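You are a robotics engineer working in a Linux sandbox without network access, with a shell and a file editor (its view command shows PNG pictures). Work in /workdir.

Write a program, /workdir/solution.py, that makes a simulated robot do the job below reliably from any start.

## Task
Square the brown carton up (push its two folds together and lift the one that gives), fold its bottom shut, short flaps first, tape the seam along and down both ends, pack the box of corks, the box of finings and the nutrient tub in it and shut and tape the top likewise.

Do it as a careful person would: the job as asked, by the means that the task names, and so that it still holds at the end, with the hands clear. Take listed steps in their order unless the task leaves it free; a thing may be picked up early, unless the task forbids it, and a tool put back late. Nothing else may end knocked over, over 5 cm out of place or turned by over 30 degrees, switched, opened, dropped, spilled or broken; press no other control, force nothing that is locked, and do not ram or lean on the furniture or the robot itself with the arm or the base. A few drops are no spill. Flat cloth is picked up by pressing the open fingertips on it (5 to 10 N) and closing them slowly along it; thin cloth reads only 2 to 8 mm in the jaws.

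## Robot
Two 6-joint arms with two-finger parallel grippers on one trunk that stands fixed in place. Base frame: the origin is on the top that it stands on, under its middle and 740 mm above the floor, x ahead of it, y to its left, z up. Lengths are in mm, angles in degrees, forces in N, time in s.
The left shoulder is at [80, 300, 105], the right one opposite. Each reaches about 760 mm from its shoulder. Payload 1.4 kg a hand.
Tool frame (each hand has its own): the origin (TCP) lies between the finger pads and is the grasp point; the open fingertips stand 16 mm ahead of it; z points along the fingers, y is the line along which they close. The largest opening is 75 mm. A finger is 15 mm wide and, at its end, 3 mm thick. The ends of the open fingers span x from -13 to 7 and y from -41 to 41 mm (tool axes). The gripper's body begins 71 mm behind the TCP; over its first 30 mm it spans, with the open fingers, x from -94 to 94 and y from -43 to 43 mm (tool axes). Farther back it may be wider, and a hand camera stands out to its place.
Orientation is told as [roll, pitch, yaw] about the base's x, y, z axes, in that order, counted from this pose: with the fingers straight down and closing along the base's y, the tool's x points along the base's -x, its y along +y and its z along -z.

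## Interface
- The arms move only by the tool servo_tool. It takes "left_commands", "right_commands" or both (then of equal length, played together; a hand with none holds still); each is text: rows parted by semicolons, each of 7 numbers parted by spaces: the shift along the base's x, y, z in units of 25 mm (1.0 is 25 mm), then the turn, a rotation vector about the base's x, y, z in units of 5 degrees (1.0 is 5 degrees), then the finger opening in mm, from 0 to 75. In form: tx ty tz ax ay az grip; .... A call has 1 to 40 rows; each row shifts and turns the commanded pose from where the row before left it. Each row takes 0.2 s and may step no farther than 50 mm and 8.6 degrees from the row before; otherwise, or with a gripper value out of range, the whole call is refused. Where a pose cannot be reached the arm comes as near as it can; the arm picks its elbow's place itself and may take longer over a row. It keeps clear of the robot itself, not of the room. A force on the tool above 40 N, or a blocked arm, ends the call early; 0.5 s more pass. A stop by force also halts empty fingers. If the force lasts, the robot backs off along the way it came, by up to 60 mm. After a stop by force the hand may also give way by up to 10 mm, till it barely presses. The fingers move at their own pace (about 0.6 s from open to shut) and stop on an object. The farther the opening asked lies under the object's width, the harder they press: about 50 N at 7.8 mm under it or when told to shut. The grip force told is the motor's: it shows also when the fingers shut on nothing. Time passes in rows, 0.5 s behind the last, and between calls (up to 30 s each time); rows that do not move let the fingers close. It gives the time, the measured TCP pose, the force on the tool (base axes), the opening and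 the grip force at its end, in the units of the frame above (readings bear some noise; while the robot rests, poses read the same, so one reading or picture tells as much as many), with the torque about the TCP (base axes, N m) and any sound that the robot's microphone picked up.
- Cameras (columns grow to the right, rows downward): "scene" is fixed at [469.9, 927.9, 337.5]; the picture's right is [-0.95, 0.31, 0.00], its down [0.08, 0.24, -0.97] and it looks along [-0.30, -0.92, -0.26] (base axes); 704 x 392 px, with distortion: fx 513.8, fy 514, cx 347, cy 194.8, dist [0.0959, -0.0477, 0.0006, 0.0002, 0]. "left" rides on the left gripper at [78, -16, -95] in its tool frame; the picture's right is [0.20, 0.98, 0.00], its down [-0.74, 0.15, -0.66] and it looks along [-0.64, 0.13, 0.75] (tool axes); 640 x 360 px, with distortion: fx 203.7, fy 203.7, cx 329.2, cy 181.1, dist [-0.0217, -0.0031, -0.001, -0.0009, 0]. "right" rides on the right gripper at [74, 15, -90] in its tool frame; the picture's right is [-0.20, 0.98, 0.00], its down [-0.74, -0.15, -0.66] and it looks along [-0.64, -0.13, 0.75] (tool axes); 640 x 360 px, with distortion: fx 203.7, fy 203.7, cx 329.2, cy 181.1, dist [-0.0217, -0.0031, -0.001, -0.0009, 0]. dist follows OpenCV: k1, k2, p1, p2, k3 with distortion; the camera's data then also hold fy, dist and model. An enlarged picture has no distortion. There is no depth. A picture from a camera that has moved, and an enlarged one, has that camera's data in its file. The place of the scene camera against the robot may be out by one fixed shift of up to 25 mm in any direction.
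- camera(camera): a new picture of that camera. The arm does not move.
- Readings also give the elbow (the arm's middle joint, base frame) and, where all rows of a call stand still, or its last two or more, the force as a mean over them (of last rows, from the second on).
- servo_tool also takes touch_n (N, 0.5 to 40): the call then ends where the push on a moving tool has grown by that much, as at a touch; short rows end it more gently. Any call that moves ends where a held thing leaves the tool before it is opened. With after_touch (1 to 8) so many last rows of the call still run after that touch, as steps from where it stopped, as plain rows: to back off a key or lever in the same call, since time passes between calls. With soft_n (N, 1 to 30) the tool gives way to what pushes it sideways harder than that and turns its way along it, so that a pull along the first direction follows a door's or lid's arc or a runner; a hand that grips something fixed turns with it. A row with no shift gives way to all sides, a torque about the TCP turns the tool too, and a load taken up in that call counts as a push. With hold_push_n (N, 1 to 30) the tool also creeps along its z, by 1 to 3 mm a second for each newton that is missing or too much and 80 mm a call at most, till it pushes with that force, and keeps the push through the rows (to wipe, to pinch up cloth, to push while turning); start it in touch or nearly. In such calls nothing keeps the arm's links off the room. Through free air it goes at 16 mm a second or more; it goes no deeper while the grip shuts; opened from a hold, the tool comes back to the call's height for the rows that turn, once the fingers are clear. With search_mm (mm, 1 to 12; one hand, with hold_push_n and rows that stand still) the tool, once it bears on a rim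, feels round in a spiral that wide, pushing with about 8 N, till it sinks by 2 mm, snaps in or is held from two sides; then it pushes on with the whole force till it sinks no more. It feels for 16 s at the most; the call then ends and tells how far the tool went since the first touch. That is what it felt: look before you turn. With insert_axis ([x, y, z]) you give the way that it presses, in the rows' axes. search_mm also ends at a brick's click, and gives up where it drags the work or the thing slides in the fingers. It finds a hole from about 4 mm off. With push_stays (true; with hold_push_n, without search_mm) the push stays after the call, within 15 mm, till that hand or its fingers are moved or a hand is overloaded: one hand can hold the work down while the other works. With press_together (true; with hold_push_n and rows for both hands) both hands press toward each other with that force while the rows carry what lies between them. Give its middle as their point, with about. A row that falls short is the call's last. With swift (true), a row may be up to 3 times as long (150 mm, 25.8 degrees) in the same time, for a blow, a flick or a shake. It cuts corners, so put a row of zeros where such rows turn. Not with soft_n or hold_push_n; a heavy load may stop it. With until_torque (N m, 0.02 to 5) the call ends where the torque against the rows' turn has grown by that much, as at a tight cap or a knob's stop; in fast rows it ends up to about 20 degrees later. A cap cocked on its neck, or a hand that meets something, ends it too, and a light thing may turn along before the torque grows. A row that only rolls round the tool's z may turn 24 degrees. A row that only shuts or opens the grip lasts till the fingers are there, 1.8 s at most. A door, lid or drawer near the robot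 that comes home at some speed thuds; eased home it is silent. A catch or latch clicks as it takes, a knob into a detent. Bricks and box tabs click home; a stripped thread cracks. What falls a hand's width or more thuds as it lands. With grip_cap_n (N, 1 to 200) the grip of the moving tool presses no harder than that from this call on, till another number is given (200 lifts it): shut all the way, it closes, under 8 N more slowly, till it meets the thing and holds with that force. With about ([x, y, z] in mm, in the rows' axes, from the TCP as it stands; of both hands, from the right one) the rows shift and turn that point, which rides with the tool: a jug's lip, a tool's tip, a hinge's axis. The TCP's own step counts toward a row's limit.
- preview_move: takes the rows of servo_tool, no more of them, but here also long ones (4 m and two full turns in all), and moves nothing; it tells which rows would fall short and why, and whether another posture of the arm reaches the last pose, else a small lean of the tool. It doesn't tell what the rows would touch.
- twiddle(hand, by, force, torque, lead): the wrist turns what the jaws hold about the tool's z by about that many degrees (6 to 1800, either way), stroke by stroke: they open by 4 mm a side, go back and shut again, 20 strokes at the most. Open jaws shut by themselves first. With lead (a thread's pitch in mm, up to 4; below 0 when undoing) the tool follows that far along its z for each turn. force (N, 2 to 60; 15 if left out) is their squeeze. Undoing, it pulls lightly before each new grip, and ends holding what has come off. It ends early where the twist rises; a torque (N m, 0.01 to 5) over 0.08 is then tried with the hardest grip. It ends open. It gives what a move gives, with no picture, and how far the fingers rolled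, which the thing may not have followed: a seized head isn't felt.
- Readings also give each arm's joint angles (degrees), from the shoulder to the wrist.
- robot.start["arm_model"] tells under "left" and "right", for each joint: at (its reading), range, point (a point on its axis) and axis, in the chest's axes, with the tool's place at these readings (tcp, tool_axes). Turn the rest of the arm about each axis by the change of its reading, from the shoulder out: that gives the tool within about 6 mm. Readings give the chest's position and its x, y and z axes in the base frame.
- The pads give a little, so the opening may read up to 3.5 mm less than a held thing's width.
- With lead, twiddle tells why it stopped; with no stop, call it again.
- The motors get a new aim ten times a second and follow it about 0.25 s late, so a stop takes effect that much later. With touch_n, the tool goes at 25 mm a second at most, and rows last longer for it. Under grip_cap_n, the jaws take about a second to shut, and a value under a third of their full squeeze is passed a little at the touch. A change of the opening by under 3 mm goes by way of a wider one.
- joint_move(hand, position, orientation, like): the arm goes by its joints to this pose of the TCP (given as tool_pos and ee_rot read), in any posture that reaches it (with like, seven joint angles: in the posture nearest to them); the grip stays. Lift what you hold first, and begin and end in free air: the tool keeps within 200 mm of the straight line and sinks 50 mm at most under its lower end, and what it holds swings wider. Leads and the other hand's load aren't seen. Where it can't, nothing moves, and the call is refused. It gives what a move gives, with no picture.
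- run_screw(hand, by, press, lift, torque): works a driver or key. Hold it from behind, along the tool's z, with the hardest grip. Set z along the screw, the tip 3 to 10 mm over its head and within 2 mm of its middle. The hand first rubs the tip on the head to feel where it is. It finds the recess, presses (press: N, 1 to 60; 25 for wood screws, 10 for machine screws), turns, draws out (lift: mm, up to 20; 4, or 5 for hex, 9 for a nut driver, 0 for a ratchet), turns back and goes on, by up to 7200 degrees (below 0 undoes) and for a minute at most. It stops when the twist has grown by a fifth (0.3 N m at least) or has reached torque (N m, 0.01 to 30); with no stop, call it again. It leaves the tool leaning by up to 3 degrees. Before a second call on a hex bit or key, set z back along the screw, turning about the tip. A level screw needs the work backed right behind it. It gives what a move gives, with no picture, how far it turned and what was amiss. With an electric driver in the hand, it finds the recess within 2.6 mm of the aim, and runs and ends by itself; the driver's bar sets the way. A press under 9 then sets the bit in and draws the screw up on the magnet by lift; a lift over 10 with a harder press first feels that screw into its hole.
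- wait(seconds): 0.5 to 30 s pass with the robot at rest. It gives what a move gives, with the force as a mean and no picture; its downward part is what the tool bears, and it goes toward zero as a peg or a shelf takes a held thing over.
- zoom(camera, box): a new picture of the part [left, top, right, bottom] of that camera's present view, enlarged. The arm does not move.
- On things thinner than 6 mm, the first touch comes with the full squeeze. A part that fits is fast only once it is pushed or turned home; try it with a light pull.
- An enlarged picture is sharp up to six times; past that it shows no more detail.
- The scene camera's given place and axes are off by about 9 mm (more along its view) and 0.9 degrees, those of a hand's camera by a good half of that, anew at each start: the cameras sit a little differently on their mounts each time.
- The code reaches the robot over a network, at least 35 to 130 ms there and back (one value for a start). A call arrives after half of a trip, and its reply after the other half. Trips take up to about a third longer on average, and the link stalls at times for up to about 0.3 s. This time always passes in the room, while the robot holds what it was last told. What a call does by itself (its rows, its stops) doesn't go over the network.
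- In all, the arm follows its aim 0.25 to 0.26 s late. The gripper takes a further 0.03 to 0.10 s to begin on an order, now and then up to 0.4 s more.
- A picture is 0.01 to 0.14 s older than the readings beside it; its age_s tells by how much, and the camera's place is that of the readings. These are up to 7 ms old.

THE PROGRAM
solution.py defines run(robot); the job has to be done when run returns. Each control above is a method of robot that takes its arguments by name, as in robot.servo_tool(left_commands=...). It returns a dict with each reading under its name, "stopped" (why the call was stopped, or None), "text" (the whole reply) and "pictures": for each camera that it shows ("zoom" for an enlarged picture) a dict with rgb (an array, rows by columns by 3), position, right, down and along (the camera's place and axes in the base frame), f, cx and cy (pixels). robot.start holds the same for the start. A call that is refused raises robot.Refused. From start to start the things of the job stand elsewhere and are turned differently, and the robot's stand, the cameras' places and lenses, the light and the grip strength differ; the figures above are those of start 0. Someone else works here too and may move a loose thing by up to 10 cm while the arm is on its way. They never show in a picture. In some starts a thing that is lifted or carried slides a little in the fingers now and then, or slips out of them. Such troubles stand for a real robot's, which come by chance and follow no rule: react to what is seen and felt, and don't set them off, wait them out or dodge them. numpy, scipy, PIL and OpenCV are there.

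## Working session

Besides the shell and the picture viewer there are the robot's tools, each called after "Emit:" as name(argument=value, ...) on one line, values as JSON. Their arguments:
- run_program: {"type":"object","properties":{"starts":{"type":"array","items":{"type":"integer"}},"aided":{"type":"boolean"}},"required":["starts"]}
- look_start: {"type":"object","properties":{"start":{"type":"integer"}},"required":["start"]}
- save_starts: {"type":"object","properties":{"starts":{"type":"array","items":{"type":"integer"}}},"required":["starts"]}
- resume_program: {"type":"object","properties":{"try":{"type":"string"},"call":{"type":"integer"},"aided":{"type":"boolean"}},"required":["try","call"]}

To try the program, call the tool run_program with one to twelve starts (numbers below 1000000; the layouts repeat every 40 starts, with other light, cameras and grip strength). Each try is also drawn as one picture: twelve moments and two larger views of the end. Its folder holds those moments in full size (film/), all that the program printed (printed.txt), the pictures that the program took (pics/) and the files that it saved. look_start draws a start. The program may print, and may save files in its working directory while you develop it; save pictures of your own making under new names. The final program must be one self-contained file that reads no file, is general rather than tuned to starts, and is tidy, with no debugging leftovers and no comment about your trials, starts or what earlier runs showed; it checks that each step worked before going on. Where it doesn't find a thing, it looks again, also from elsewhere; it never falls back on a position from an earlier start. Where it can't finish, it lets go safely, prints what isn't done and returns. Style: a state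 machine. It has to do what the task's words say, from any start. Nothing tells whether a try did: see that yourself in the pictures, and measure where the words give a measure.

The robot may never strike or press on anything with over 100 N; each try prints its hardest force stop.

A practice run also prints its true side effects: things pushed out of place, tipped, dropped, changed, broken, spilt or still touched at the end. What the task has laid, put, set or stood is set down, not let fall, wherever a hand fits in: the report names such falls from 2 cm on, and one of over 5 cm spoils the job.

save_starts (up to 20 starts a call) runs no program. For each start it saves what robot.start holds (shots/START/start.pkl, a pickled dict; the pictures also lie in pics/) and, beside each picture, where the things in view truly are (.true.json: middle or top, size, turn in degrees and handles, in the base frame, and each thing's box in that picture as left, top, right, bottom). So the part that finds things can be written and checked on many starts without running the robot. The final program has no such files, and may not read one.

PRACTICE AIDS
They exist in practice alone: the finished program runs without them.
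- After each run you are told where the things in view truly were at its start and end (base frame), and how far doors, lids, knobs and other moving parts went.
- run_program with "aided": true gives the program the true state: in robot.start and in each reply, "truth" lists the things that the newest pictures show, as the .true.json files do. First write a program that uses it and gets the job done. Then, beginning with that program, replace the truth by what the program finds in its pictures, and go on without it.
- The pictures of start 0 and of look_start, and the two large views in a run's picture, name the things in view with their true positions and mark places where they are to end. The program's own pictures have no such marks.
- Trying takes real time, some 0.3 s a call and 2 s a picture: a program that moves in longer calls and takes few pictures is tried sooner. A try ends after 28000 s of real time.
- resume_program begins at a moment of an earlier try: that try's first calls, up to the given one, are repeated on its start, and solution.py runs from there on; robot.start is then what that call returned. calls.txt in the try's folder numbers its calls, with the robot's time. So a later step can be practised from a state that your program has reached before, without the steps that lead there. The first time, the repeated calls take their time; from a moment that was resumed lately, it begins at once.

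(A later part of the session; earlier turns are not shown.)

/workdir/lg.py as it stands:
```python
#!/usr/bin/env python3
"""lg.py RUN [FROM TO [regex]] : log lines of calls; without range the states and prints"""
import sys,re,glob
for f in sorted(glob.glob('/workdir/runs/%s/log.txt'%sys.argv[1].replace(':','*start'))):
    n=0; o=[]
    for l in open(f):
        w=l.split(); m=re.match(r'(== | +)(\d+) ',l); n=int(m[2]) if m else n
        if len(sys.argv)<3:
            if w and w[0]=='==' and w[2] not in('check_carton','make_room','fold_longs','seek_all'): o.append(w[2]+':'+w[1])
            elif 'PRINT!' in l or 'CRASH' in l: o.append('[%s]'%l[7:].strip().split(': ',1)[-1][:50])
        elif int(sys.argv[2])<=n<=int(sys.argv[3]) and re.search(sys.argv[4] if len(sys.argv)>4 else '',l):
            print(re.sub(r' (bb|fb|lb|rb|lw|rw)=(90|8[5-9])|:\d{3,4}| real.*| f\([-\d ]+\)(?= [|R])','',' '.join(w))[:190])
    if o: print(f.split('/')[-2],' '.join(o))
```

```bash
cd /workdir; grep -n "    def \|^def \|^class " p/5_job.py | awk -F'[:(]' '{printf "%s:%s; ", $1, $2}' | sed 's/    def //g'; echo; sed -n 1,60p p/5_job.py
```

```text
57:class Roller; 60:__init__; 64:goal; 72:where; 75:to; 93:ease; 98:find_wall; 103:class Job; 106:__init__; 118:run; 126:enter; 134:tick_off; 137:finish; 146:frame; 149:note_item; 152:note_gun; 156:note_carton; 161:inspect; 171:roam; 183:seek; 189:locate_carton; 196:locate_gun; 200:is_inside; 203:locate_item; 205:    look_inside; 224:confirm; 231:approach_carton; 236:expect_arrival; 240:survey; 258:free_hand; 281:recover; 290:seek_gun; 296:seek_all; 305:best_grasp; 330:reach_for; 351:pick; 371:parking_goal; 406:set_aside; 417:push_clear; 428:is_parked; 433:make_room; 451:measure_gun; 456:fetch_gun; 468:lay_gun; 482:shift_gun; 490:check_carton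; 517:drag; 525:    place; 528:    hands; 545:square_up; 550:    pusher; 555:    hands; 572:pinch_flap; 579:stand_up; 604:slide_carton; 619:fold_bottom_shorts; 623:    hands; 637:on_far_flap; 644:fold_top_shorts; 648:    on_near_flap; 663:bend_far_flap; 676:on_long_flap; 689:fold_longs; 694:fold_bottom_longs; 697:    hands; 711:fold_top_longs; 729:over_seam; 733:hold_shut; 745:hold_again; 751:check_shut; 761:take_gun; 769:tape_near_end; 791:tape_seam; 812:tape_far_end; 832:return_gun; 841:check_tape; 859:check_gun; 868:turn_over; 874:    hands; 893:pack; 922:def run; 
# --------------------------------------------------------------------------------------------
# The job
# --------------------------------------------------------------------------------------------

SURVEY_POSTURES = {
    'left': [(40, -5, 10, 70, -25, -60), (48, -29, 24, 58, -56, -103), (55, 5, 0, 75, -45, -100),
             (13, -19, 6, 81, -50, -108), (2, -35, 38, 53, -40, -96), (-7, -34, 38, 69, -45, -93),
             (-6, -21, 13, 85, -44, -87), (0, 6, 3, 65, -49, -105), (-40, 4, -4, 72, -26, -107),
             (-36, -2, 11, 51, -18, -101), (-35, -6, 26, 36, -62, -72), (-21, -4, 5, 83, -46, -22),
             (-69, 27, -28, 78, 58, 80), (-55, 8, 10, 70, 53, 106), (-67, -26, 14, 82, 26, 106),
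             (-19, -18, 8, 68, 41, 107), (15, -10, 15, 70, 35, 95)],
    'right': [(-20, 0, 10, 60, 15, 30), (-30, 0, 5, 78, 42, 90), (-11, -7, 17, 74, 39, 85),
              (11, -31, 30, 64, 36, 92), (9, -2, 22, 39, 60, 85), (20, -5, 5, 52, 29, 111),
              (19, 40, -53, 80, 69, 87), (28, 10, 4, 67, 39, 81), (28, -11, 11, 77, 45, 95),
              (21, -3, 7, 73, 24, 73), (37, 13, -20, 82, 10, 73), (35, -2, -11, 83, 41, 54),
              (50, 19, -16, 80, 24, 24), (42, -21, -2, 80, -4, -81), (65, 9, 8, 65, -51, -98),
              (52, -31, 29, 63, -47, -99)]}
EYES = {'left': (vec(160, 220, 370), vec(370, 250, 330)),
        'right': (vec(150, -150, 360), vec(370, -230, 330))}
END_EYES = {'left': (vec(330, 250, 360), vec(560, 290, 250)),
            'right': (vec(330, -230, 350), vec(70, -150, 280))}
OTHER_END_EYES = {'left': (vec(600, 220, 200), vec(70, 170, 260)),
                  'right': (vec(600, -130, 220), vec(260, -120, 380))}
FAR_EYES = {'left': (vec(400, 150, 340), vec(540, 170, 270))}
GUN_EYES = {'left': (vec(420, 360, 270), vec(330, 560, 280), vec(200, 480, 320))}
ROUND_A_THING = vec((60, 70, 190), (40, -80, 190), (-60, 20, 220))

# Where the carton is put for each step, so that both hands can reach it.
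SQUARING = Frame((347, -28, BOARD_TOP), 23)
CROSSWISE = Frame((328, -8, STILTS_RIM), -75)
LENGTHWISE = Frame((323, 52, STILTS_RIM), 13)
PACKING = Frame((322, 45, UPRIGHT_RIM), 10)

# The work needs the room between these two lines for itself.
WORK_RIGHT, WORK_LEFT = -290, 425

GUN_BALLS = [(80, -23, -7, 58), (150, 15, -7, 32), (182, 32, -7, 28), (-40, 0, -7, 20), (-95, 0, -7, 20)]
GUN_MASS, GUN_HANDLE = .37, 22
FOLDING = (0, 10, 20, 30, 40, 50, 60, 75, 88)

# Ways into the carton as (x, y, height, tilt); the last point is where the thing is set down.
# They leave the far end empty, where the short flap has to be bent right over.
BERTHS = {'end': [(-50, -5, 210, 0), (-55, 0, 160, 0), (-72, -5, 125, 0), (-79, -10, 87, 0)],
          'left': [(-15, -5, 200, 15), (-6, 15, 165, 18), (4, 22, 135, 22), (10, 25, 110, 26),
                   (10, 26, 85, 26), (4, 26, 0, 26)],
          'right': [(-15, 0, 200, -8), (-6, -10, 165, -14), (5, -18, 135, -16), (12, -22, 110, -18),
                    (12, -23, 80, -18), (4, -23, 0, -18)]}

STEPS = ('squaring the carton up', 'folding the bottom shut', 'taping the bottom',
         *(f'packing the {name}' for name in ITEMS), 'folding the top shut', 'taping the top',
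         'putting the tape gun back')
MOST_STATES, MOST_TROUBLES, MOST_TAPINGS = 170, 14, 3

Grasp = namedtuple('Grasp', 'merit goal width')


class Roller:
    """Steers the roller of the held tape gun in the frame of the shut carton's top."""

    def __init__(self, body, top):
```

View /workdir/runs/071_start4026/film.png

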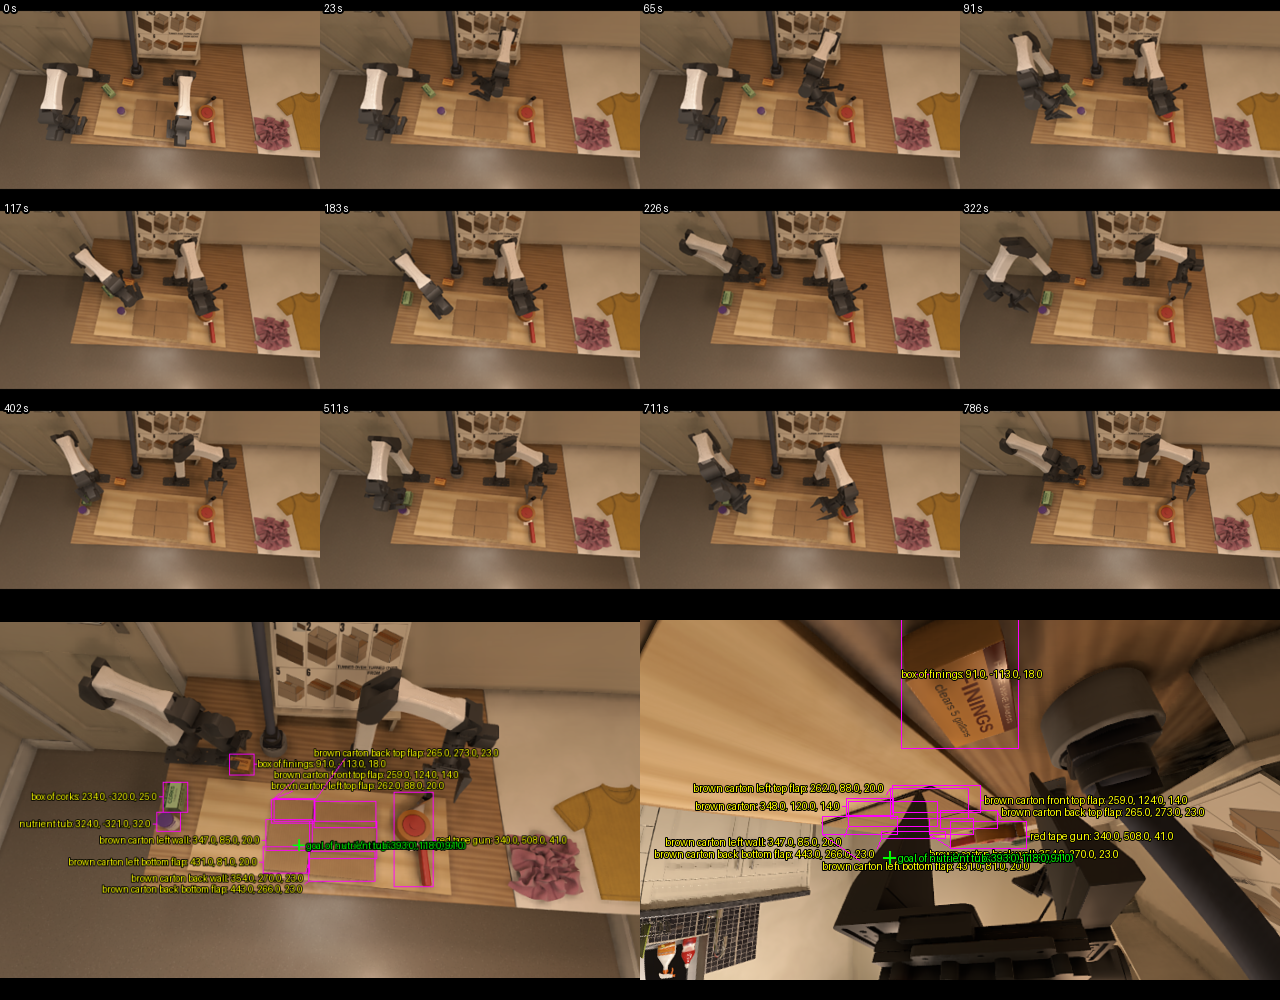

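```bash
cd /workdir && sed -n 103,450p p/5_job.py
```

```text
class Job:
    """A state machine: each state is a method that does its step and returns the next state."""

    def __init__(self, robot):
        self.body = Body(robot)
        self.left, self.right = self.body.arms
        self.to_do, self.troubles, self.alarmed = list(STEPS), 0, False
        self.survey_views, self.board = [], None
        self.items, self.set_down, self.packed = {}, {}, {}
        self.in_hand = self.last_moved = None
        self.gun = self.gun_home = self.gun_place = self.gun_in_hand = self.roller = None
        self.carton = self.destination = None
        self.long_flaps = {'bottom': UNCREASED, 'top': UNCREASED}
        self.least_fold, self.bends, self.tapings = 84, 0, 0

    def run(self):
        state = self.survey
        for _ in range(MOST_STATES):
            state = self.enter(state)
            if not state or self.troubles > MOST_TROUBLES:
                break
        self.finish()

    def enter(self, state):
        try:
            return state()
        except Trouble as trouble:
            print(f'{state.__name__}: {trouble}')
            self.troubles += 1
            return {self.survey: self.survey, self.take_gun: self.seek_gun}.get(state, self.recover)

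    def tick_off(self, step):
        self.to_do = [other for other in self.to_do if other != step]

    def finish(self):
        for arm in self.body.arms:
            with contextlib.suppress(Trouble):
                self.free_hand(arm)
        print('Not done: ' + ', '.join(self.to_do) if self.to_do else 'The job is done.')

    # ---- Knowing where things are ----

    @property
    def frame(self):
        return self.carton.frame

    def note_item(self, name, box):
        self.items[name] = self.body.obstacles[name] = box

    def note_gun(self, gun):
        self.gun = gun
        self.body.obstacles[GUN] = Box(gun.origin, vec(308, 126, 58), gun.R)

    def note_carton(self, carton, destination=None):
        """While the carton is being moved, it may be at either end of its way."""
        self.carton, self.destination = carton, destination or carton
        self.body.obstacles.update({CARTON: carton.room(), 'destination': self.destination.room()})

    def inspect(self, target, arms, eyes=EYES):
        """Pictures of a place from several sides; after each trouble the sides differ a little."""
        chance, views = np.random.default_rng(self.troubles), []
        for places in zip(*(eyes[arm.name] for arm in arms)):
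            for arm, eye in zip(arms, places):
                with contextlib.suppress(Trouble):
                    self.body.face(arm, eye + chance.normal(0, min(25, 6 * self.troubles), 3), target)
            views += self.body.pictures(*arms)
        return views

    def roam(self, arm):
        """Pictures from all over the table."""
        body, views = self.body, []
        chance = np.random.default_rng(self.troubles)
        for q in SURVEY_POSTURES[arm.name]:
            q = vec(*q) + chance.uniform(-6, 6, 6) * (1, 0, 0, 0, 1, 1) * bool(self.troubles)
            with contextlib.suppress(Trouble):
                if not body.obstacles or body.clearance(arm, q, 75)[0] > 25:
                    body.move(arm, Goal(*arm.pose(q), 75))
                    views += body.pictures(arm)
        return views

    def seek(self, find, arm, views):
        """Finds a thing in some pictures, or else in more from elsewhere."""
        with contextlib.suppress(Trouble):
            return find(views)
        return find(views + self.roam(arm))

    def locate_carton(self, arms, eyes=EYES):
        frames = {carton.frame: self.long_flaps[carton.upper_side] for carton in (self.carton, self.destination)}
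        room = self.destination.room()
        views = self.inspect(room.centre if self.destination.lies else self.destination.frame(0, 0, -30), arms, eyes)
        self.note_carton(self.seek(partial(find_carton, frames=frames), self.left, views))
        return views

    def locate_gun(self):
        views = self.inspect(self.gun_place.origin, [self.left], GUN_EYES)
        self.note_gun(self.seek(find_gun, self.left, views))

    def is_inside(self, point):
        return self.carton.upright and self.carton.room().distance(point) < -10

    def locate_item(self, name):
        """Looks closely where a thing should be, and failing that all over the table."""
        def look_inside():
            eyes = [self.frame(x, -15, 240) for x in (-50, 30)] if self.carton.upright else []
            return self.inspect(self.frame(0, 0, -70), [self.right], {'right': eyes})

        floor = Box(self.frame(0, 0, FLOOR / 2 - UPRIGHT_RIM), vec(LENGTH, WIDTH, FLOOR), self.frame.R)
        floors = [self.board, floor] if self.carton.upright else [self.board]
        for _ in range(2):
            place = self.items[name].centre
            views = (look_inside() if self.is_inside(place)
                     else self.inspect(place, [self.right], {'right': place + ROUND_A_THING}))
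            with contextlib.suppress(Trouble):
                self.note_item(name, find_item(views, name, floors, place))
                break
            self.note_item(name, find_item(views + self.roam(self.right) + look_inside(), name, floors))
        if self.is_inside(self.items[name].centre):
            self.packed[name] = self.frame.local(self.items.pop(name).centre)
            del self.body.obstacles[name]
            self.tick_off(f'packing the {name}')

    def confirm(self, in_place, name):
        """Ends a step whose last look before touching is amiss, unless the thing was just sought."""
        self.alarmed = not in_place and not self.alarmed
        if self.alarmed:
            raise Trouble(f'the {name} does not seem to be where it was')
        return in_place

    def approach_carton(self, left, right):
        for arm, goal in ((self.right, right), (self.left, left)):
            self.body.move(arm, goal)
        self.confirm(carton_stays(self.body.pictures(*self.body.arms), self.carton), CARTON)

    def expect_arrival(self, arms, within, what):
        if any(norm(arm.where(arm.contact) - arm.p - arm.R @ arm.contact) > within for arm in arms):
            raise Trouble(what)

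    def survey(self):
        views = self.survey_views = self.survey_views[-33:] + self.roam(self.left) + self.roam(self.right)
        if not calibrate(self.body.arms, views):
            raise Trouble('the pictures of the two hands do not agree')
        self.board = find_board(views)
        self.note_carton(find_flat(views))
        for name in ITEMS:
            self.note_item(name, find_item(views, name, [self.board]))
        self.note_gun(find_gun(views))
        self.gun_home = self.gun_place = self.gun
        if self.gun.origin[1] < WORK_LEFT:
            aside = min(WORK_LEFT + 25, self.board.points()[:, 1].max() - 38)
            self.gun_place = Frame((self.board.centre[0] + 55, aside, GUN_HEIGHT), self.gun.yaw)
        self.survey_views = []
        return self.make_room

    # ---- Getting out of trouble ----

    def free_hand(self, arm):
        """Takes a hand away from what it touches, and sets down what it holds."""
        body = self.body
        if arm.held and arm.width < (GUN_HANDLE if arm is self.left else self.in_hand[1].size.min()) - 8:
            arm.let_go()
            if arm is self.right:
                name, held = self.in_hand
                self.items[name] = held._replace(centre=vec(*arm.where()[:2], 35))
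        pinches = not arm.held and arm.grip == 0 and arm.width > 1
        here = Goal(*arm.pose(), min(75, arm.width + 25) if pinches else None)
        body.go_one(arm, here, hold=2)
        back = UP if arm.held else unit(UP - 2 * here.R[:, 2])
        with contextlib.suppress(Trouble):
            for distance in (35, 70, 100, 130):
                if body.clearance(arm, arm.q)[0] < 10:
                    body.go_one(arm, arm.leaning(here.p + distance * back, here.R), step=12)
        if arm.held and arm is self.left:
            self.lay_gun()
        elif arm.held:
            self.set_aside()
        arm.let_go()
        body.move(arm, arm.rest)

    def recover(self):
        self.body.wait(1)
        self.body.obstacles[CARTON] = self.carton._replace(flaps=OPEN).room()
        try:
            self.free_hand(self.left)
        finally:
            self.free_hand(self.right)
        return self.seek_all

    def seek_gun(self):
        self.body.wait(1)
        self.free_hand(self.left)
        self.locate_gun()
        return self.check_shut

    def seek_all(self):
        self.locate_carton(self.body.arms)
        self.locate_gun()
        for name in list(self.items):
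            self.locate_item(name)
        return self.make_room

    # ---- Handling the three things ----

    def best_grasp(self, name, box, packing=False):
        """The way to take a thing from above that keeps farthest from its neighbours."""
        arm, upright = self.right, np.abs(box.R[2]).argmax()
        down = -box.R[:, upright] * np.sign(box.R[2, upright])
        across, along = sorted((k for k in range(3) if k != upright), key=lambda k: box.size[k])
        width, reach = box.size[across], max(0, box.size[along] / 2 - 26)
        round_top = name == TUB and upright == 2
        rise = 4 if name == TUB and not round_top else box.size[upright] / 2 - 9
        level = np.c_[np.cross(box.R[:, across], down), box.R[:, across], down]
        grip, grasps = min(75, width + 22), []
        for turn, lean, sway, offset in itertools.product(
                range(0, 360, 15 if round_top else 180),
                (0,) if packing else (0, -12, 12, -24, 24, -34, 34),
                (0,) if packing or round_top else (0, -9, 9),
                (min(reach, 9),) if packing else {0, reach, -reach}):
            R = level @ rot_z(turn)
            goal = Goal(box.centre - R @ (offset, 0, rise), R @ rot_y(lean) @ rot_x(sway), grip)
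            if arm.can_reach(goal):
                q, margin = arm.joints_for(goal.p, goal.R)
                gap = self.body.clearance(arm, q, grip, (name,), table=False)[0]
                merit = (min(gap, 14) + .3 * min(margin, 12) - .15 * abs(lean) - .6 * abs(sway)
                         - .1 * abs(offset) - .01 * abs(q[5]))
                grasps.append(Grasp(merit, goal, width))
        return max(grasps, key=lambda grasp: grasp.merit, default=Grasp(-np.inf, None, width))

    def reach_for(self, arm, name, goal, heights):
        """Lowers a hand round a thing, looking twice on the way. Returns where the thing lies."""
        body, box = self.body, self.body.obstacles[name]
        body.move(arm, arm.above(goal._replace(grip=75), heights[0]))
        for height in heights:
            if height < heights[0]:
                body.go_one(arm, arm.above(goal, height), step=12)
                body.settle(arm)
            score, seen = refit_item(body.pictures(arm), name, box)
            in_place = score > .4 and norm(seen.centre - box.centre) < 25
            if not in_place:
                break
            turn = seen.R @ box.R.T
            goal, box = Goal(seen.centre + turn @ (goal.p - box.centre), turn @ goal.R, goal.grip), seen
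        self.confirm(in_place, name)
        if norm(arm.above(goal, heights[-1]).p - arm.p) > 3:
            body.go_one(arm, arm.above(goal, heights[-1]), step=12)
            body.settle(arm)
        body.go_one(arm, goal, step=8)
        return box

    def pick(self, name, packing=False):
        """Lifts a thing with the right hand. Returns how it lies in the tool frame."""
        body, arm = self.body, self.right
        grasp = self.best_grasp(name, self.items[name], packing)
        if grasp.goal is None:
            raise Trouble(f'the {name} is out of reach')
        box = self.items[name] = self.reach_for(arm, name, grasp.goal, (70, 32))
        self.expect_arrival([arm], 14, f'the fingers do not get round the {name}')
        p, R = arm.pose()
        body.go(right=Goal(grip=0), grip_cap_n=20)
        if abs(arm.width - grasp.width + 1) > 7:
            raise Trouble(f'the {name} is not in the fingers')
        held = Box((box.centre - p) @ R * (1, 0, 1), box.size, arm.R.T @ box.R)
        del body.obstacles[name]
        self.in_hand = name, held
        arm.held = [(*centre, grasp.width / 2 + 6) for centre in
                    held._replace(size=np.maximum(box.size - grasp.width, 0)).points()]
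        body.go(right=arm.above(Goal(arm.p, arm.R), 85), step=15)
        return held

    def parking_goal(self, name, held):
        """Where to set a held thing down: flat, in a row to the right of the working area.

        Where its grasp is too awkward for that, it goes to a place where it can be taken anew.
        """
        arm = self.right
        axes = self.items[name].R
        upright = np.abs(axes[2]).argmax()
        up = axes[:, upright] * np.sign(axes[2, upright])
        axes = Rotation.align_vectors([UP], [up])[0].as_matrix() @ axes
        long = axes[:, max((k for k in range(3) if k != upright), key=lambda k: held.size[k])]
        rows = np.arange(WORK_RIGHT - 32, min(WORK_RIGHT - 55, self.board.points()[:, 1].min() - 65), -10)
        for y, x in (*itertools.product(rows, range(230, 460, 5)),
                     *itertools.product(range(-200, -80, 20), range(300, 400, 20))):
            options = []
            for turn in range(0, 360, 30 if name == TUB else 180):
                box = Box(vec(x, y, held.size[upright] / 2 - 2), held.size, rot_z(turn - bearing(long)) @ axes)
                edge = self.board._replace(size=self.board.size + 900 * UP).distance(box.points(3))
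                if edge.max() < -8:
                    box = box._replace(centre=box.centre + BOARD_TOP * UP)
                elif edge.min() < 8:
                    continue
                if any(other.distance(box.points(5)).min() < 20 for other in self.body.obstacles.values()):
                    continue
                R = box.R @ held.R.T
                goal = Goal(box.centre - R @ held.centre, R)
                q, margin = arm.joints_for(goal.p, R)
                if margin > 6 and self.body.clearance(arm, q, table=False)[0] > 10:
                    options.append((norm(q - arm.q), goal, box))
            if options:
                _, goal, box = min(options, key=lambda option: option[0])
                if self.best_grasp(name, box.placed(vec(-15, 0, 0), np.eye(3)), packing=True).goal:
                    return goal, box
        raise Trouble(f'there is no room to set the {name} aside')

    def set_aside(self):
        body, arm, (name, held) = self.body, self.right, self.in_hand
        goal, box = self.parking_goal(name, held)
        body.move(arm, arm.above(goal, 85))
        body.go(right=[arm.above(goal, 20), goal], step=10, hold=1)
        body.go(right=Goal(grip=min(75, arm.width + 16)))
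        arm.let_go()
        self.note_item(name, box)
        self.set_down[name] = box.centre
        body.go(right=arm.above(goal, 70), step=15)

    def push_clear(self, name, way):
        """Pushes a thing along its length, away from the robot's foot that leaves no room for a finger."""
        body, arm, box = self.body, self.right, self.items[name]
        outward = unit(box.centre * LEVEL)
        behind = box.centre * LEVEL - (np.abs(way @ box.R) @ box.size / 2 + 20) * way + 5 * outward + 30 * UP
        start = Goal(behind, tool(bearing(-way), 90), 20)
        body.move(arm, arm.above(start, 80))
        body.go(right=[start, Goal(behind + 70 * way + 8 * outward), Goal(behind + 55 * way + 80 * UP)], step=8)
        self.note_item(name, box.placed(55 * way, np.eye(3)))
        self.locate_item(name)

    def is_parked(self, name):
        box = self.items[name]
        return (norm(box.centre - self.set_down.get(name, ZERO)) < 25 and box.points()[:, 1].max() < WORK_RIGHT + 15
                and self.best_grasp(name, box, packing=True).goal)

    def make_room(self):
        """Moves the thing that is easiest to take, though not the same one twice running."""
        merits = {name: min(8, self.best_grasp(name, box).merit)
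                  for name, box in self.items.items() if not self.is_parked(name)}
        if not merits:
            return self.check_carton if self.gun.near(self.gun_place, 25, 12) else self.shift_gun
        name = self.last_moved = max(merits, key=lambda name: (name != self.last_moved, merits[name]))
        box = self.items[name]
        length = unit(box.R[:, (box.size * (np.abs(box.R[2]) < .7)).argmax()] * LEVEL)
        if merits[name] < 2 and box.distance(20 * UP) < FOOT_RADIUS + 28 and abs(length @ unit(box.centre)) < .6:
            self.push_clear(name, length * np.sign(length @ (1, -1, 0)))
        else:
            self.pick(name)
            self.set_aside()
        return self.make_room

    # ---- Handling the tape gun ----
```

```bash
cd /workdir && ./lg.py 071:4026 | cut -c1-220 | head -70
```

```text
071_start4026 survey:0 [the fingers do not get round the box of finings] recover:149 [a move ended early (out of reach)] recover:157 [the fingers do not get round the box of finings] recover:220 [a move ended early (out 
```

```bash
cd /workdir && cat lg.py | head -60; ./lg.py 071:4026 | fold -w 200; ./lg.py 071:4026 125 160 | cut -c1-230
```

```text
#!/usr/bin/env python3
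"""lg.py RUN [FROM TO [regex]] : log lines of calls; without range the states and prints"""
import sys,re,glob
for f in sorted(glob.glob('/workdir/runs/%s/log.txt'%sys.argv[1].replace(':','*start'))):
    n=0; o=[]
    for l in open(f):
        w=l.split(); m=re.match(r'(== | +)(\d+) ',l); n=int(m[2]) if m else n
        if len(sys.argv)<3:
            if w and w[0]=='==' and w[2] not in('check_carton','make_room','fold_longs','seek_all'): o.append(w[2]+':'+w[1])
            elif 'PRINT!' in l or 'CRASH' in l: o.append('[%s]'%l[7:].strip().split(': ',1)[-1][:50])
        elif int(sys.argv[2])<=n<=int(sys.argv[3]) and re.search(sys.argv[4] if len(sys.argv)>4 else '',l):
            print(re.sub(r' (bb|fb|lb|rb|lw|rw)=(90|8[5-9])|:\d{3,4}| real.*| f\([-\d ]+\)(?= [|R])','',' '.join(w))[:190])
    if o: print(f.split('/')[-2],' '.join(o))
071_start4026 survey:0 [the fingers do not get round the box of finings] recover:149 [a move ended early (out of reach)] recover:157 [the fingers do not get round the box of finings] recover:220 [a mo
ve ended early (out of reach)] recover:281 [a move ended early (out of reach)] recover:340 [a move ended early (out of reach)] recover:401 [a move ended early (out of reach)] recover:457 [STOPPED at r
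ecover]
125 set_aside R(336 -323 109) e(2 1 -2) r(0 -1 0) w66.6 | lw=2 C(348 120 14) y-2
== 125 make_room t=192
126 push_clear R(106 1 97) e(-2 2 -1) r(0 1 0) w19.9 | lw=2 C(348 120 14) y-2
127 push_clear R(98 -54 98) e(-3 2 0) r(0 1 0) w19.9 | lw=2 C(348 120 14) y-2 HIT!r box of finings -19
128 inspect R(127 -103 86) e(0 -1 -1) r(0 0 0) w75.0 | lw=2 C(348 120 14) y-2
131 inspect R(127 -144 89) e(3 0 0) r(0 0 0) w75.0 | lw=2 C(348 120 14) y-2
134 inspect R(86 -107 115) e(1 -1 -1) r(0 0 0) w75.0 | lw=2 C(348 120 14) y-2
# find_item box of finings (94 -115 19) y82 t88 s0.65 0s
== 137 make_room t=221
138 reach_for R(97 -99 89) e(0 -2 0) r(-2 2 -3) w75.0 | lw=2 C(348 120 14) y-2 OWN!r 8
# refit_item 0.61 d(0 2 0) s0.65 0s
>> right hand out of reach, approached as far as the arm can: row 1 (row 1: the arm would meet the robot's body; short by 9.0 mm and 0.0 degrees)
141 reach_for R(96 -99 89) e(0 -4 39) r(-2 2 -3) w75.0 | lw=2 C(348 120 14) y-2 OWN!r 9
>> right hand out of reach, approached as far as the arm can: row 1 (row 1: the arm would meet the robot's body; short by 3.0 mm and 1.0 degrees)
142 settle R(96 -99 89) e(0 -4 39) r(-2 2 -3) w75.0 | lw=2 C(348 120 14) y-2 OWN!r 10
143 settle R(96 -99 89) e(0 -4 39) r(-2 2 -3) w75.0 | lw=2 C(348 120 14) y-2 OWN!r 10
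144 settle R(96 -99 89) e(0 -4 39) r(-2 2 -3) w75.0 | lw=2 C(348 120 14) y-2 OWN!r 10
145 settle R(96 -99 88) e(-1 -4 38) r(-2 2 -3) w75.0 | lw=2 C(348 120 14) y-2 OWN!r 10
# refit_item 0.62 d(0 0 0) s0.65 0s
>> right hand out of reach, approached as far as the arm can: row 1 (row 1: the arm would meet the robot's body; short by 8.0 mm and 0.0 degrees)
148 reach_for R(96 -99 88) e(0 -5 70) r(-2 2 -3) w75.0 | lw=2 C(348 120 14) y-2 OWN!r 10
PRINT! make_room: the fingers do not get round the box of finings
== 149 recover t=232
151 free_hand L(288 503 213) e(-1 0 -1) r(0 0 0) w75.0 | lw=2 C(348 120 14) y-2
152 free_hand L(307 320 210) e(0 0 0) r(0 0 0) w75.0 | lw=2 C(348 120 14) y-2
153 free_hand R(99 -103 161) e(3 -3 73) r(-1 2 -3) w75.0 | lw=2 C(348 120 14) y-2 OWN!r 9
>> right hand out of reach, approached as far as the arm can: row 16 (row 16: joint 4 at its end (1 is at the shoulder); short by 9.0 mm and 2.0 degrees)
156 free_hand R(311 -317 288) e(0 0 0) r(0 0 0) w75.0 | lw=2 C(348 120 14) y-2 OWN!r 13
PRINT! recover: a move ended early (out of reach)
== 157 recover t=245
159 free_hand L(307 320 210) e(0 1 0) r(0 0 0) w75.0 | lw=2 C(348 120 14) y-2
160 free_hand L(307 320 210) e(0 0 0) r(0 0 0) w75.0 | lw=2 C(348 120 14) y-2
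```

```bash
cd /workdir && cat p/2_arms.py
```

```text
# --------------------------------------------------------------------------------------------
# The arms
# --------------------------------------------------------------------------------------------

JOINT_MIN = vec(-148, -88, -75, -88, -88, -118)
JOINT_MAX = vec(148, 118, 85, 88, 88, 118)
STIFFNESS = vec(80, 80, 80, 10, 10, 10)        # N m per radian
FLEX = vec(0, .04, .07, .15, .2, 0)            # unread give, degrees per N m
PLAY = vec(0, .04, .03, .05, .18, 0)           # unread backlash, degrees
FRICTION = vec(.35, .18, .24, .6, .8, .65)     # lag behind the command, degrees
LOAD_FRICTION = vec(.1, .1, .1, .3, .3, .3)    # further lag, degrees per N m
SAG = vec(0, 0, .22, 0, 0, 0)
LEVER = vec(7, 7, 6, 5.8, 5.8, 5.8)            # rough travel of the hand, mm per degree
CAMERA_MOUNT = {'left': (vec(78, -16, -95.5), rot([-34.38, -28.08, 74.67])),
                'right': (vec(78, 16, -95), rot([-29.48, -36.15, 96.78]))}
PAD = vec(0, 0, 12)

# The errors of one arm's model, as they lie in one vector.
OFFSETS, CAMERA_SHIFT, CAMERA_TURN = slice(0, 6), slice(6, 9), slice(9, 12)
BASE_SHIFT, MORE_FLEX, MORE_PLAY, ERRORS = slice(12, 15), slice(15, 21), slice(21, 27), 27

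BOARD_TOP, FOOT_RADIUS = 12, 55
FURNITURE = [Box(vec(0, 0, BOARD_TOP - 500), vec(4000, 4000, 1000), np.eye(3)),
             Box(vec(-650, 0, 0), vec(1000, 4000, 4000), np.eye(3)),
             Box(vec(0, 0, 20), vec(96, 96, 40), np.eye(3)),
             Box(vec(0, 0, 50), vec(70, 70, 100), np.eye(3)),
             Box(vec(-15, 0, 400), vec(70, 44, 1000), np.eye(3))]


class Arm:
    """Kinematics of one soft arm, and what it has been told so far."""

    def __init__(self, name, reading):
        self.name = name
        self.side = 1 if name == 'left' else -1
        self.shoulder = vec(60, 300 * self.side, 105)
        self.rest = Goal(vec(300, 320 * self.side, 220), tool(0, 55), 75)
        self.errors = np.zeros(ERRORS)
        self.grip, self.rows_told = 75, 0
        self.only_looks = False     # such an arm makes way for the other one
        self.let_go()
        self.read(reading)
        self.restart()
        self.last_route = [self.q]

    def let_go(self):
        self.contact = PAD          # where the hand's force acts, in the tool frame
        self.mass, self.mass_centre = 0, ZERO
        self.held = []              # balls that cover what the hand carries

    def read(self, reading):
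        q = self.reading = reading[self.name + '_joint angles']
        self.measured = vec(-self.side * q[0], q[1], q[3] - 90, q[4],
                            self.side * (q[5] - 90), -self.side * q[6])
        self.width = reading[self.name + '_gripper_width']

    def restart(self):
        """Takes the place where the arm rests for the place where it is meant to be."""
        self.q = self.measured
        self.p, self.R = self.pose()
        self.aim = self.chain(self.q)[:2]
        self.force = ZERO
        self.drift = np.zeros(6)    # the way that each joint has moved last
        self.trim = np.zeros(6)

    def chain(self, q):
        """TCP, tool axes, and a point and an axis of each joint, by the nominal model."""
        p, R, points, axes = self.shoulder, np.eye(3), [], []
        links = ((0, 0, 0), (20, 0, 0), (0, 0, 264), (245, 0, 60), (74, 0, 0), (0, 0, 0))
        for angle, link, axis in zip(q, links, (2, 1, 1, 1, 2, 0)):
            p = p + R @ link
            R = R @ (rot_x, rot_y, rot_z)[axis](angle)
            points.append(p)
            axes.append(R[:, axis])
        return p + R @ (166.3, 0, -44), R @ TOOL_AHEAD, np.array(points), np.array(axes)

    def inverse(self, p, R):
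        wrist = p - R @ (44, 0, 166.3) - self.shoulder
        swing = bearing(wrist)
        M = rot_z(-swing) @ R
        pitch = np.arctan2(-M[2, 2], M[0, 2])
        out = np.hypot(wrist[0], wrist[1]) - 20 - 74 * np.cos(pitch)
        up = wrist[2] + 74 * np.sin(pitch)
        upper, fore = 264, np.hypot(245, 60)
        bend = np.arccos(np.clip((out**2 + up**2 - upper**2 - fore**2) / (2 * upper * fore), -1, 1))
        lift = np.arctan2(out, up) - np.arctan2(fore * np.sin(bend), upper + fore * np.cos(bend))
        elbow = bend - np.arctan2(245, 60)
        return np.r_[swing, np.degrees([lift, elbow, pitch - lift - elbow,
                                        np.arcsin(np.clip(M[1, 2], -1, 1)),
                                        np.arctan2(M[1, 0], M[1, 1])])]

    def weight_torque(self, q):
        """Torque on each joint that bears the arm's own weight, N m."""
        _, R, P, axes = self.chain(q)
        centres = vec((P[1] + P[2]) / 2, (P[2] + P[3]) / 2, .25 * P[3] + .75 * P[4] + 45 * axes[4],
                      P[4] + 5 * R[:, 2], P[4] + 75 * R[:, 2])
        beyond = np.arange(1, 6) >= np.arange(6)[:, None]
        moment = np.einsum('jm,jmk->jk', beyond * vec(1.47, .98, .47, .4, .75), centres - P[:, None])
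        return .00981 * (moment[:, 0] * axes[:, 1] - moment[:, 1] * axes[:, 0])

    def unread(self, q, errors):
        """How far the joints truly stand from their readings."""
        torque = self.weight_torque(q)
        return (errors[OFFSETS] + (FLEX + errors[MORE_FLEX]) * torque
                + (PLAY + errors[MORE_PLAY]) * np.tanh(torque / .1))

    def pose(self, q=None, errors=None):
        """True TCP and tool axes at some joint readings, by default the present ones."""
        q = self.measured if q is None else q
        errors = self.errors if errors is None else errors
        p, R = self.chain(q + self.unread(q, errors))[:2]
        return p + errors[BASE_SHIFT], R

    def where(self, point=FINGERTIP):
        p, R = self.pose()
        return p + R @ point

    def mount(self, errors=None):
        errors = self.errors if errors is None else errors
        p, R = CAMERA_MOUNT[self.name]
        return p + errors[CAMERA_SHIFT], rot(errors[CAMERA_TURN]) @ R

    def camera_pose(self, q=None, errors=None):
        (p, R), (place, axes) = self.pose(q, errors), self.mount(errors)
        return p + R @ place, R @ axes

    def joints_for(self, p, R):
        """Joint readings for a true pose, and their least distance from a limit."""
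        q = self.inverse(p - self.errors[BASE_SHIFT], R)
        q = q - self.unread(q, self.errors)
        wrist_when_stretched = 105 + .45 * q[2] - q[3]
        return q, min((q - JOINT_MIN).min(), (JOINT_MAX - q).min(), wrist_when_stretched)

    def leaning(self, place, R, point=ZERO, grip=None, force=ZERO):
        """The goal with a point of the tool at a place, leant outward as far as reach demands."""
        axis = unit(np.cross(place - self.shoulder, UP))
        for angle in range(0, 60, 2):
            leant = rot(angle * axis) @ R
            if self.joints_for(place - leant @ point, leant)[1] > 6:
                break
        return Goal(place - leant @ point, leant, grip, force)

    def above(self, goal, height):
        return self.leaning(goal.p + height * UP, goal.R, grip=goal.grip)

    @property
    def droops(self):
        """Whether the hand is to be level, with nothing on it but the weight of a heavy load."""
        return self.mass > .3 and abs(self.R[2, 2]) < .5 and norm(self.force) < 1

    def aim_for(self, q, force, slack=False):
        """The pose to command so that the soft joints get to q and exert a force there.

        With slack, the friction of a wrist that has got there is left to bear a part of the load.
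        """
        self.drift = np.clip(self.drift + (q - self.q) / .25, -1, 1)
        self.q = q
        p, R, points, axes = self.chain(q)

        def torque_of(point, push):
            return (np.cross(p + R @ point - points, push) * axes).sum(1) / 1000

        # The robot takes itself for blocked where its command lies too far beyond the hand.
        pushing = torque_of(self.contact, force)
        give = norm(self.chain(q + np.degrees(pushing / STIFFNESS))[0] - p)
        pushing /= max(1, give / 125, (give - 5 * norm(force)) / 29)
        torque = pushing + torque_of(self.mass_centre, 9.81 * self.mass * UP)
        lag = FRICTION + LOAD_FRICTION * np.abs(self.weight_torque(q) - torque)
        drift = np.r_[self.drift[:3], .5 if slack else self.drift[3], self.drift[4:]]
        q = q + np.degrees(torque / STIFFNESS) + FLEX * torque + drift * lag - SAG + self.trim
        return self.chain(np.clip(q, JOINT_MIN + .5, JOINT_MAX - .5))[:2]

    def balls(self, Q, grip=None):
        """Centres (postures x balls x 3) and radii of balls that cover the arm and its load."""
        Q = np.atleast_2d(Q) + self.errors[OFFSETS]
        centres, radii = [], []

        def turn(joint, axis):
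            return rot(np.outer(Q[:, joint], np.eye(3)[axis]))

        def cover(balls):
            balls = vec(*balls)
            centres.append(p[:, None] + np.einsum('nij,kj->nki', R, balls[:, :3]))
            radii.append(balls[:, 3])

        R = turn(0, 2)
        p, R = self.shoulder + self.errors[BASE_SHIFT] + R @ (20, 0, 0), R @ turn(1, 1)
        cover([(0, 0, z, 38) for z in (110, 160, 210, 264)])
        p, R = p + R @ (0, 0, 264), R @ turn(2, 1)
        cover([(x, 0, 60, 36) for x in (45, 95, 145, 195, 245)])
        p, R = p + R @ (245, 0, 60), R @ turn(3, 1)
        cover([(74, 0, 60, 42), (35, 0, 35, 35)])
        p, R = p + R @ (74, 0, 0), R @ turn(4, 2) @ turn(5, 0)
        cover([(x, 0, 0, 34) for x in (-10, 30, 65)])
        p, R = p + R @ (166.3, 0, -44), R @ TOOL_AHEAD
        grip = self.grip if grip is None else grip
        jaw, slide, stalk = grip / 2, 25 + .375 * grip, -16 * self.side
        finger = ((0, jaw, 10, 6), (-4, jaw + 2, -3, 7), (-16, jaw + 2, -6, 7), (-4, jaw + 5, -17, 10),
                  (-26, jaw + 5, -18, 10), (-10, jaw + 10, -35, 17), (-40, jaw + 10, -35, 17),
                  (-75, jaw + 12, -50, 18), (-10, slide, -62, 20), (-45, slide, -62, 20),
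                  (-76, slide, -62, 20))
        cover([(x, side * y, z, r) for side in (1, -1) for x, y, z, r in finger]
              + [(-10, 0, -65, 20), (-76, 0, -65, 20), (88, stalk, -105, 19),
                 (55, stalk, -108, 10), (25, stalk, -108, 10)] + self.held)
        return np.concatenate(centres, 1), np.concatenate(radii)

    def own_distance(self, centres):
        """How far the balls of the hand are from the arm's own mounting and upper arm."""
        hand, upper_arm = centres[:, 11:], centres[:, None, :4]
        mounting = Box(self.shoulder + self.errors[BASE_SHIFT] + (5, 0, -45), vec(110, 90, 170), np.eye(3))
        return np.minimum(mounting.distance(hand), norm(hand[:, :, None] - upper_arm, axis=-1).min(-1) - 38)

    def can_reach(self, goal):
        q, margin = self.joints_for(goal.p, goal.R)
        centres, radii = self.balls(q)
        return margin > 4 and (self.own_distance(centres) - radii[11:]).min() > 5

    def distance(self, points):
        centres, radii = self.balls(self.q)
        return (norm(points[..., None, :] - centres[0], axis=-1) - radii).min(-1)


class Body:
    """Moves both arms: along given ways, with forces, or round what is in the room."""

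    def __init__(self, robot):
        self.robot = robot
        self.left, self.right = self.arms = Arm('left', robot.start), Arm('right', robot.start)
        self.obstacles = {}
        self.last_sound = ''

    def other(self, arm):
        return self.right if arm is self.left else self.left

    def call(self, control, **arguments):
        try:
            reply = getattr(self.robot, control)(**arguments)
        except self.robot.Refused as refusal:
            raise Trouble(f'{control} was refused: {refusal}') from refusal
        if 'left_tool_pos' in reply:
            for arm in self.arms:
                arm.read(reply)
        for line in reply['text'].splitlines():
            if line.startswith('heard'):
                self.last_sound = line.split()[-1]
        return reply

    def wait(self, seconds):
        self.call('wait', seconds=seconds)

    def play(self, paths, hold=0, retries=2, **options):
        """Runs the arms through lists of (joints, opening, force), one row for each."""
        count = max(map(len, paths.values())) + max(hold, *(2 * arm.droops for arm in paths))
        paths = {arm: path + path[-1:] * (count - len(path)) for arm, path in paths.items()}
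        rows, sources = {arm: [] for arm in paths}, []
        for i in range(count):
            steps = {}
            for arm, path in paths.items():
                q, grip, force = path[i]
                (p0, R0), (p, R) = arm.aim, arm.aim_for(q, force, slack=arm.droops and i == count - 1)
                steps[arm] = (p - p0) / 25, turn_of(R @ R0.T) / 5, grip
                arm.aim, arm.only_looks = (p, R), False
            parts = 1 + int(max(max(norm(s) / 1.95, norm(t) / 1.7) for s, t, _ in steps.values()))
            sources += [i] * parts
            for arm, (shift, turn, grip) in steps.items():
                rows[arm] += [' '.join(f'{v:.5f}' for v in (*shift / parts, *turn / parts, grip))] * parts
                arm.rows_told += parts
        for i in range(0, len(sources), 40):
            commands = {arm.name + '_commands': ';'.join(rows[arm][i:i + 40]) for arm in paths}
            reply = self.call('servo_tool', **commands, **options)
            shortfalls = [float(shift) + 3 * float(turn)
                          for shift, turn in re.findall(r'short by (\S+) mm and (\S+) degrees', reply['text'])]
            if reply['stopped'] or 'out of reach' in reply['text'] and max(shortfalls, default=np.inf) > 10:
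                rest = {arm: path[sources[:i + 40][-1]:] for arm, path in paths.items()}
                self.resume(rest, reply['stopped'] or 'out of reach', retries)
                break
            for arm in paths if shortfalls else ():
                arm.rows_told = np.inf

    def resume(self, paths, reason, retries):
        """The robot may take a soft arm that only trails under its load for blocked; that one goes on."""
        goals = {arm: (arm.p, arm.R, arm.force) for arm in paths}
        self.take_stock(paths)
        behind = max(norm(arm.pose(path[0][0])[0] - arm.p) for arm, path in paths.items())
        if 'blocked' not in reason or behind > 50 or not retries:
            raise Trouble(f'a move ended early ({reason})')
        for arm, path in paths.items():
            q, grip, force = path[0]
            ramp = [(arm.q + (q - arm.q) * share, grip, force * share) for share in np.linspace(.2, 1, 5)]
            paths[arm] = [(q, grip, .92 * force) for q, grip, force in ramp + path]
            arm.p, arm.R, arm.force = goals[arm]
        self.play(paths, retries=retries - 1)

    def restate_aim(self, arm):
        """Rows only tell steps; this tells the robot the pose that they are meant to add up to."""
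        angles = Rotation.from_matrix(arm.aim[1] @ rot_y(180)).as_euler('xyz', degrees=True)
        with contextlib.suppress(Trouble):
            self.call('joint_move', hand=arm.name, position=arm.aim[0].tolist(), orientation=angles.tolist(),
                      like=list(arm.reading))
            arm.rows_told = 0

    def take_stock(self, stopped):
        """A stop resets the commands of both hands; one that had no part in it presses on."""
        for arm in self.arms:
            task = Goal(arm.p, arm.R, arm.grip, arm.force)
            arm.restart()
            arm.aim, arm.rows_told = arm.aim_for(arm.q, ZERO), np.inf
            self.restate_aim(arm)
            if arm not in stopped and task.force.any():
                self.go_one(arm, task)

    def settle(self, arm):
        """Nudges the joints against their friction till the hand is where it is meant to be."""
        for _ in range(4):
            if norm(arm.pose()[0] - arm.p) < 2.5:
                break
            miss = np.clip(arm.q - arm.measured, -1, 1)
            arm.trim = arm.trim + miss * (miss * arm.drift > .8 * abs(miss))
            arm.drift = np.clip(arm.drift + miss / .1, -1, 1)
            self.play({arm: [(arm.q, arm.grip, arm.force)]})

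    def go(self, left=None, right=None, step=25, turn_step=6, **options):
        """Takes each hand straight through its goal or list of goals, both in time together."""
        ways = {arm: way if isinstance(way, list) else [way]
                for arm, way in zip(self.arms, (left, right)) if way is not None}
        paths = {arm: [] for arm in ways}
        last = {arm: Goal(arm.p, arm.R, arm.grip, arm.force) for arm in ways}
        for k in range(max(map(len, ways.values()))):
            legs, count = {}, 1
            for arm, way in ways.items():
                a = last[arm]
                b = last[arm] = Goal(*(old if new is None else new
                                       for old, new in zip(a, way[min(k, len(way) - 1)])))
                legs[arm] = a, b, turn_of(b.R @ a.R.T)
                count = max(count, norm(b.p - a.p) / step, norm(legs[arm][2]) / turn_step,
                            norm(b.force - a.force) / 3)
            for arm, (a, b, turn) in legs.items():
                for t in np.linspace(0, 1, int(count + 1.999))[1:]:
                    q, margin = arm.joints_for(a.p + (b.p - a.p) * t, rot(turn * t) @ a.R)
                    if margin < -10:
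                        raise Trouble(f'the {arm.name} hand cannot reach {b.p.round()}')
                    paths[arm].append((q, b.grip, a.force + (b.force - a.force) * t))
        for arm, goal in last.items():
            arm.p, arm.R, arm.grip, arm.force = goal
        self.play(paths, **options)

    def go_both(self, pairs, **options):
        self.go([left for left, _ in pairs], [right for _, right in pairs], **options)

    def go_one(self, arm, way, **options):
        self.go(**{arm.name: way}, **options)

    def clearance(self, arm, Q, grip=None, ignore=(), table=True):
        """For each posture, the least gap between the arm and anything else."""
        X, radii = arm.balls(Q, grip)
        boxes = FURNITURE[0 if table else 1:] + [
            box for name, box in self.obstacles.items() if name not in ignore]
        gap = np.min([box.distance(X) for box in boxes] + [self.other(arm).distance(X) - 15], 0)
        gap[:, 11:] = np.minimum(gap[:, 11:], arm.own_distance(X) + 5)
        return (gap - radii).min(1)

    def route(self, arm, end, berth):
        """Postures between which the joints can run straight without meeting anything."""
        start = arm.q
        at_start, at_end = self.clearance(arm, [start, end]) - 3

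        def span(a, b):
            return norm((a - b) * LEVER, axis=-1)

        def free(a, b):
            Q = np.linspace(a, b, int(span(a, b) / 18) + 2)
            needed = np.minimum(at_start + .1 * span(Q, start), at_end + .1 * span(Q, end))
            return (self.clearance(arm, Q) > np.minimum(berth, needed)).all()

        if free(start, end):
            return [start, end]
        chance = np.random.default_rng(0)
        stops = (start + (end - start) * chance.uniform(0, 1, (400, 1)).round(1)
                 + chance.normal(0, 1, (400, 6)) * chance.uniform(3, 35, (400, 1)))
        stops = np.clip(stops, (-100, -50, -65, -80, -75, -110), (100, 99, 77, 80, 75, 110))
        stops = stops[self.clearance(arm, stops) > berth]
        stops = stops[np.argsort(span(stops, start) + span(stops, end))]
        firsts, lasts = [], []
        for stop in (*stops[:40], *arm.last_route, *stops[40:150]):
            is_first, is_last = free(start, stop), free(stop, end)
            if is_first and is_last:
                return [start, stop, end]
            firsts += [stop] * int(is_first)
            lasts += [stop] * int(is_last)
            for a, b in ([(stop, b) for b in lasts[:6] if is_first]
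                         + [(a, stop) for a in firsts[:6] if is_last]):
                if free(a, b):
                    return [start, a, b, end]
        return None

    def move(self, arm, goal):
        """Takes a hand through free air to a goal, round whatever is in its way."""
        end, margin = arm.joints_for(goal.p, goal.R)
        if margin < -5:
            raise Trouble(f'the {arm.name} hand cannot reach {goal.p.round()}')
        grip = arm.grip if goal.grip is None else goal.grip
        arm.grip = min(arm.grip, grip)
        other, (centres, radii) = self.other(arm), arm.balls(end)
        crowded = other.only_looks and (other.distance(centres) - radii).min() < 35
        stops = None if crowded else self.route(arm, end, 22)
        if not stops and other.only_looks:
            arm.only_looks = False
            self.move(other, other.rest)
            stops = self.route(arm, end, 22)
        stops, path = stops or self.route(arm, end, 8), []
        if not stops:
            raise Trouble(f'there is no free way for the {arm.name} arm')
        for a, b in zip(stops, stops[1:]):
            path += [(q, arm.grip, ZERO) for q in np.linspace(a, b, int(norm((b - a) * LEVER) / 45) + 2)[:-1]]
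        path += [(end + (path[-1][0] - end) * share, grip, ZERO) for share in (.45, .15, .04, 0)]
        arm.p, arm.R, arm.grip, arm.force = goal.p, goal.R, grip, ZERO
        arm.trim, arm.last_route = np.zeros(6), stops
        self.play({arm: path[1:]})

    def pictures(self, *arms):
        self.wait(.5)
        return [View(self.call('camera', camera=arm.name)['pictures'][arm.name], arm, self.other(arm))
                for arm in arms]

    def face(self, arm, eye, target):
        """Brings a hand's camera to or near a place, with a target in the free part of its view."""
        place, axes = arm.mount()
        for spread in (20, 50, 100):
            options = []
            for shift, aside, roll in itertools.product(
                    np.random.default_rng(0).normal(0, spread, (12, 3)), (0, -15, 15, -35, 35), range(0, 360, 15)):
                sight = unit(target - eye - shift)
                R = (tool(bearing(sight), -np.degrees(np.arcsin(sight[2])), roll)
                     @ rot_y(aside) @ rot_x(-12) @ axes.T)
                goal = Goal(eye + shift - R @ place, R, 75)
                q, margin = arm.joints_for(goal.p, R)
                if margin > 5 and abs(q[4]) < 75:
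                    options.append((norm(shift) + abs(aside) + .06 * norm((q - arm.q) * LEVER), q, goal))
            for _, q, goal in sorted(options, key=lambda option: option[0]):
                if self.clearance(arm, q, 75)[0] > 25:
                    self.move(arm, goal)
                    arm.only_looks = True
                    if arm.rows_told > 400:
                        self.restate_aim(arm)
                    return
        raise Trouble(f'the {arm.name} camera cannot be brought to {eye.round()}')
```

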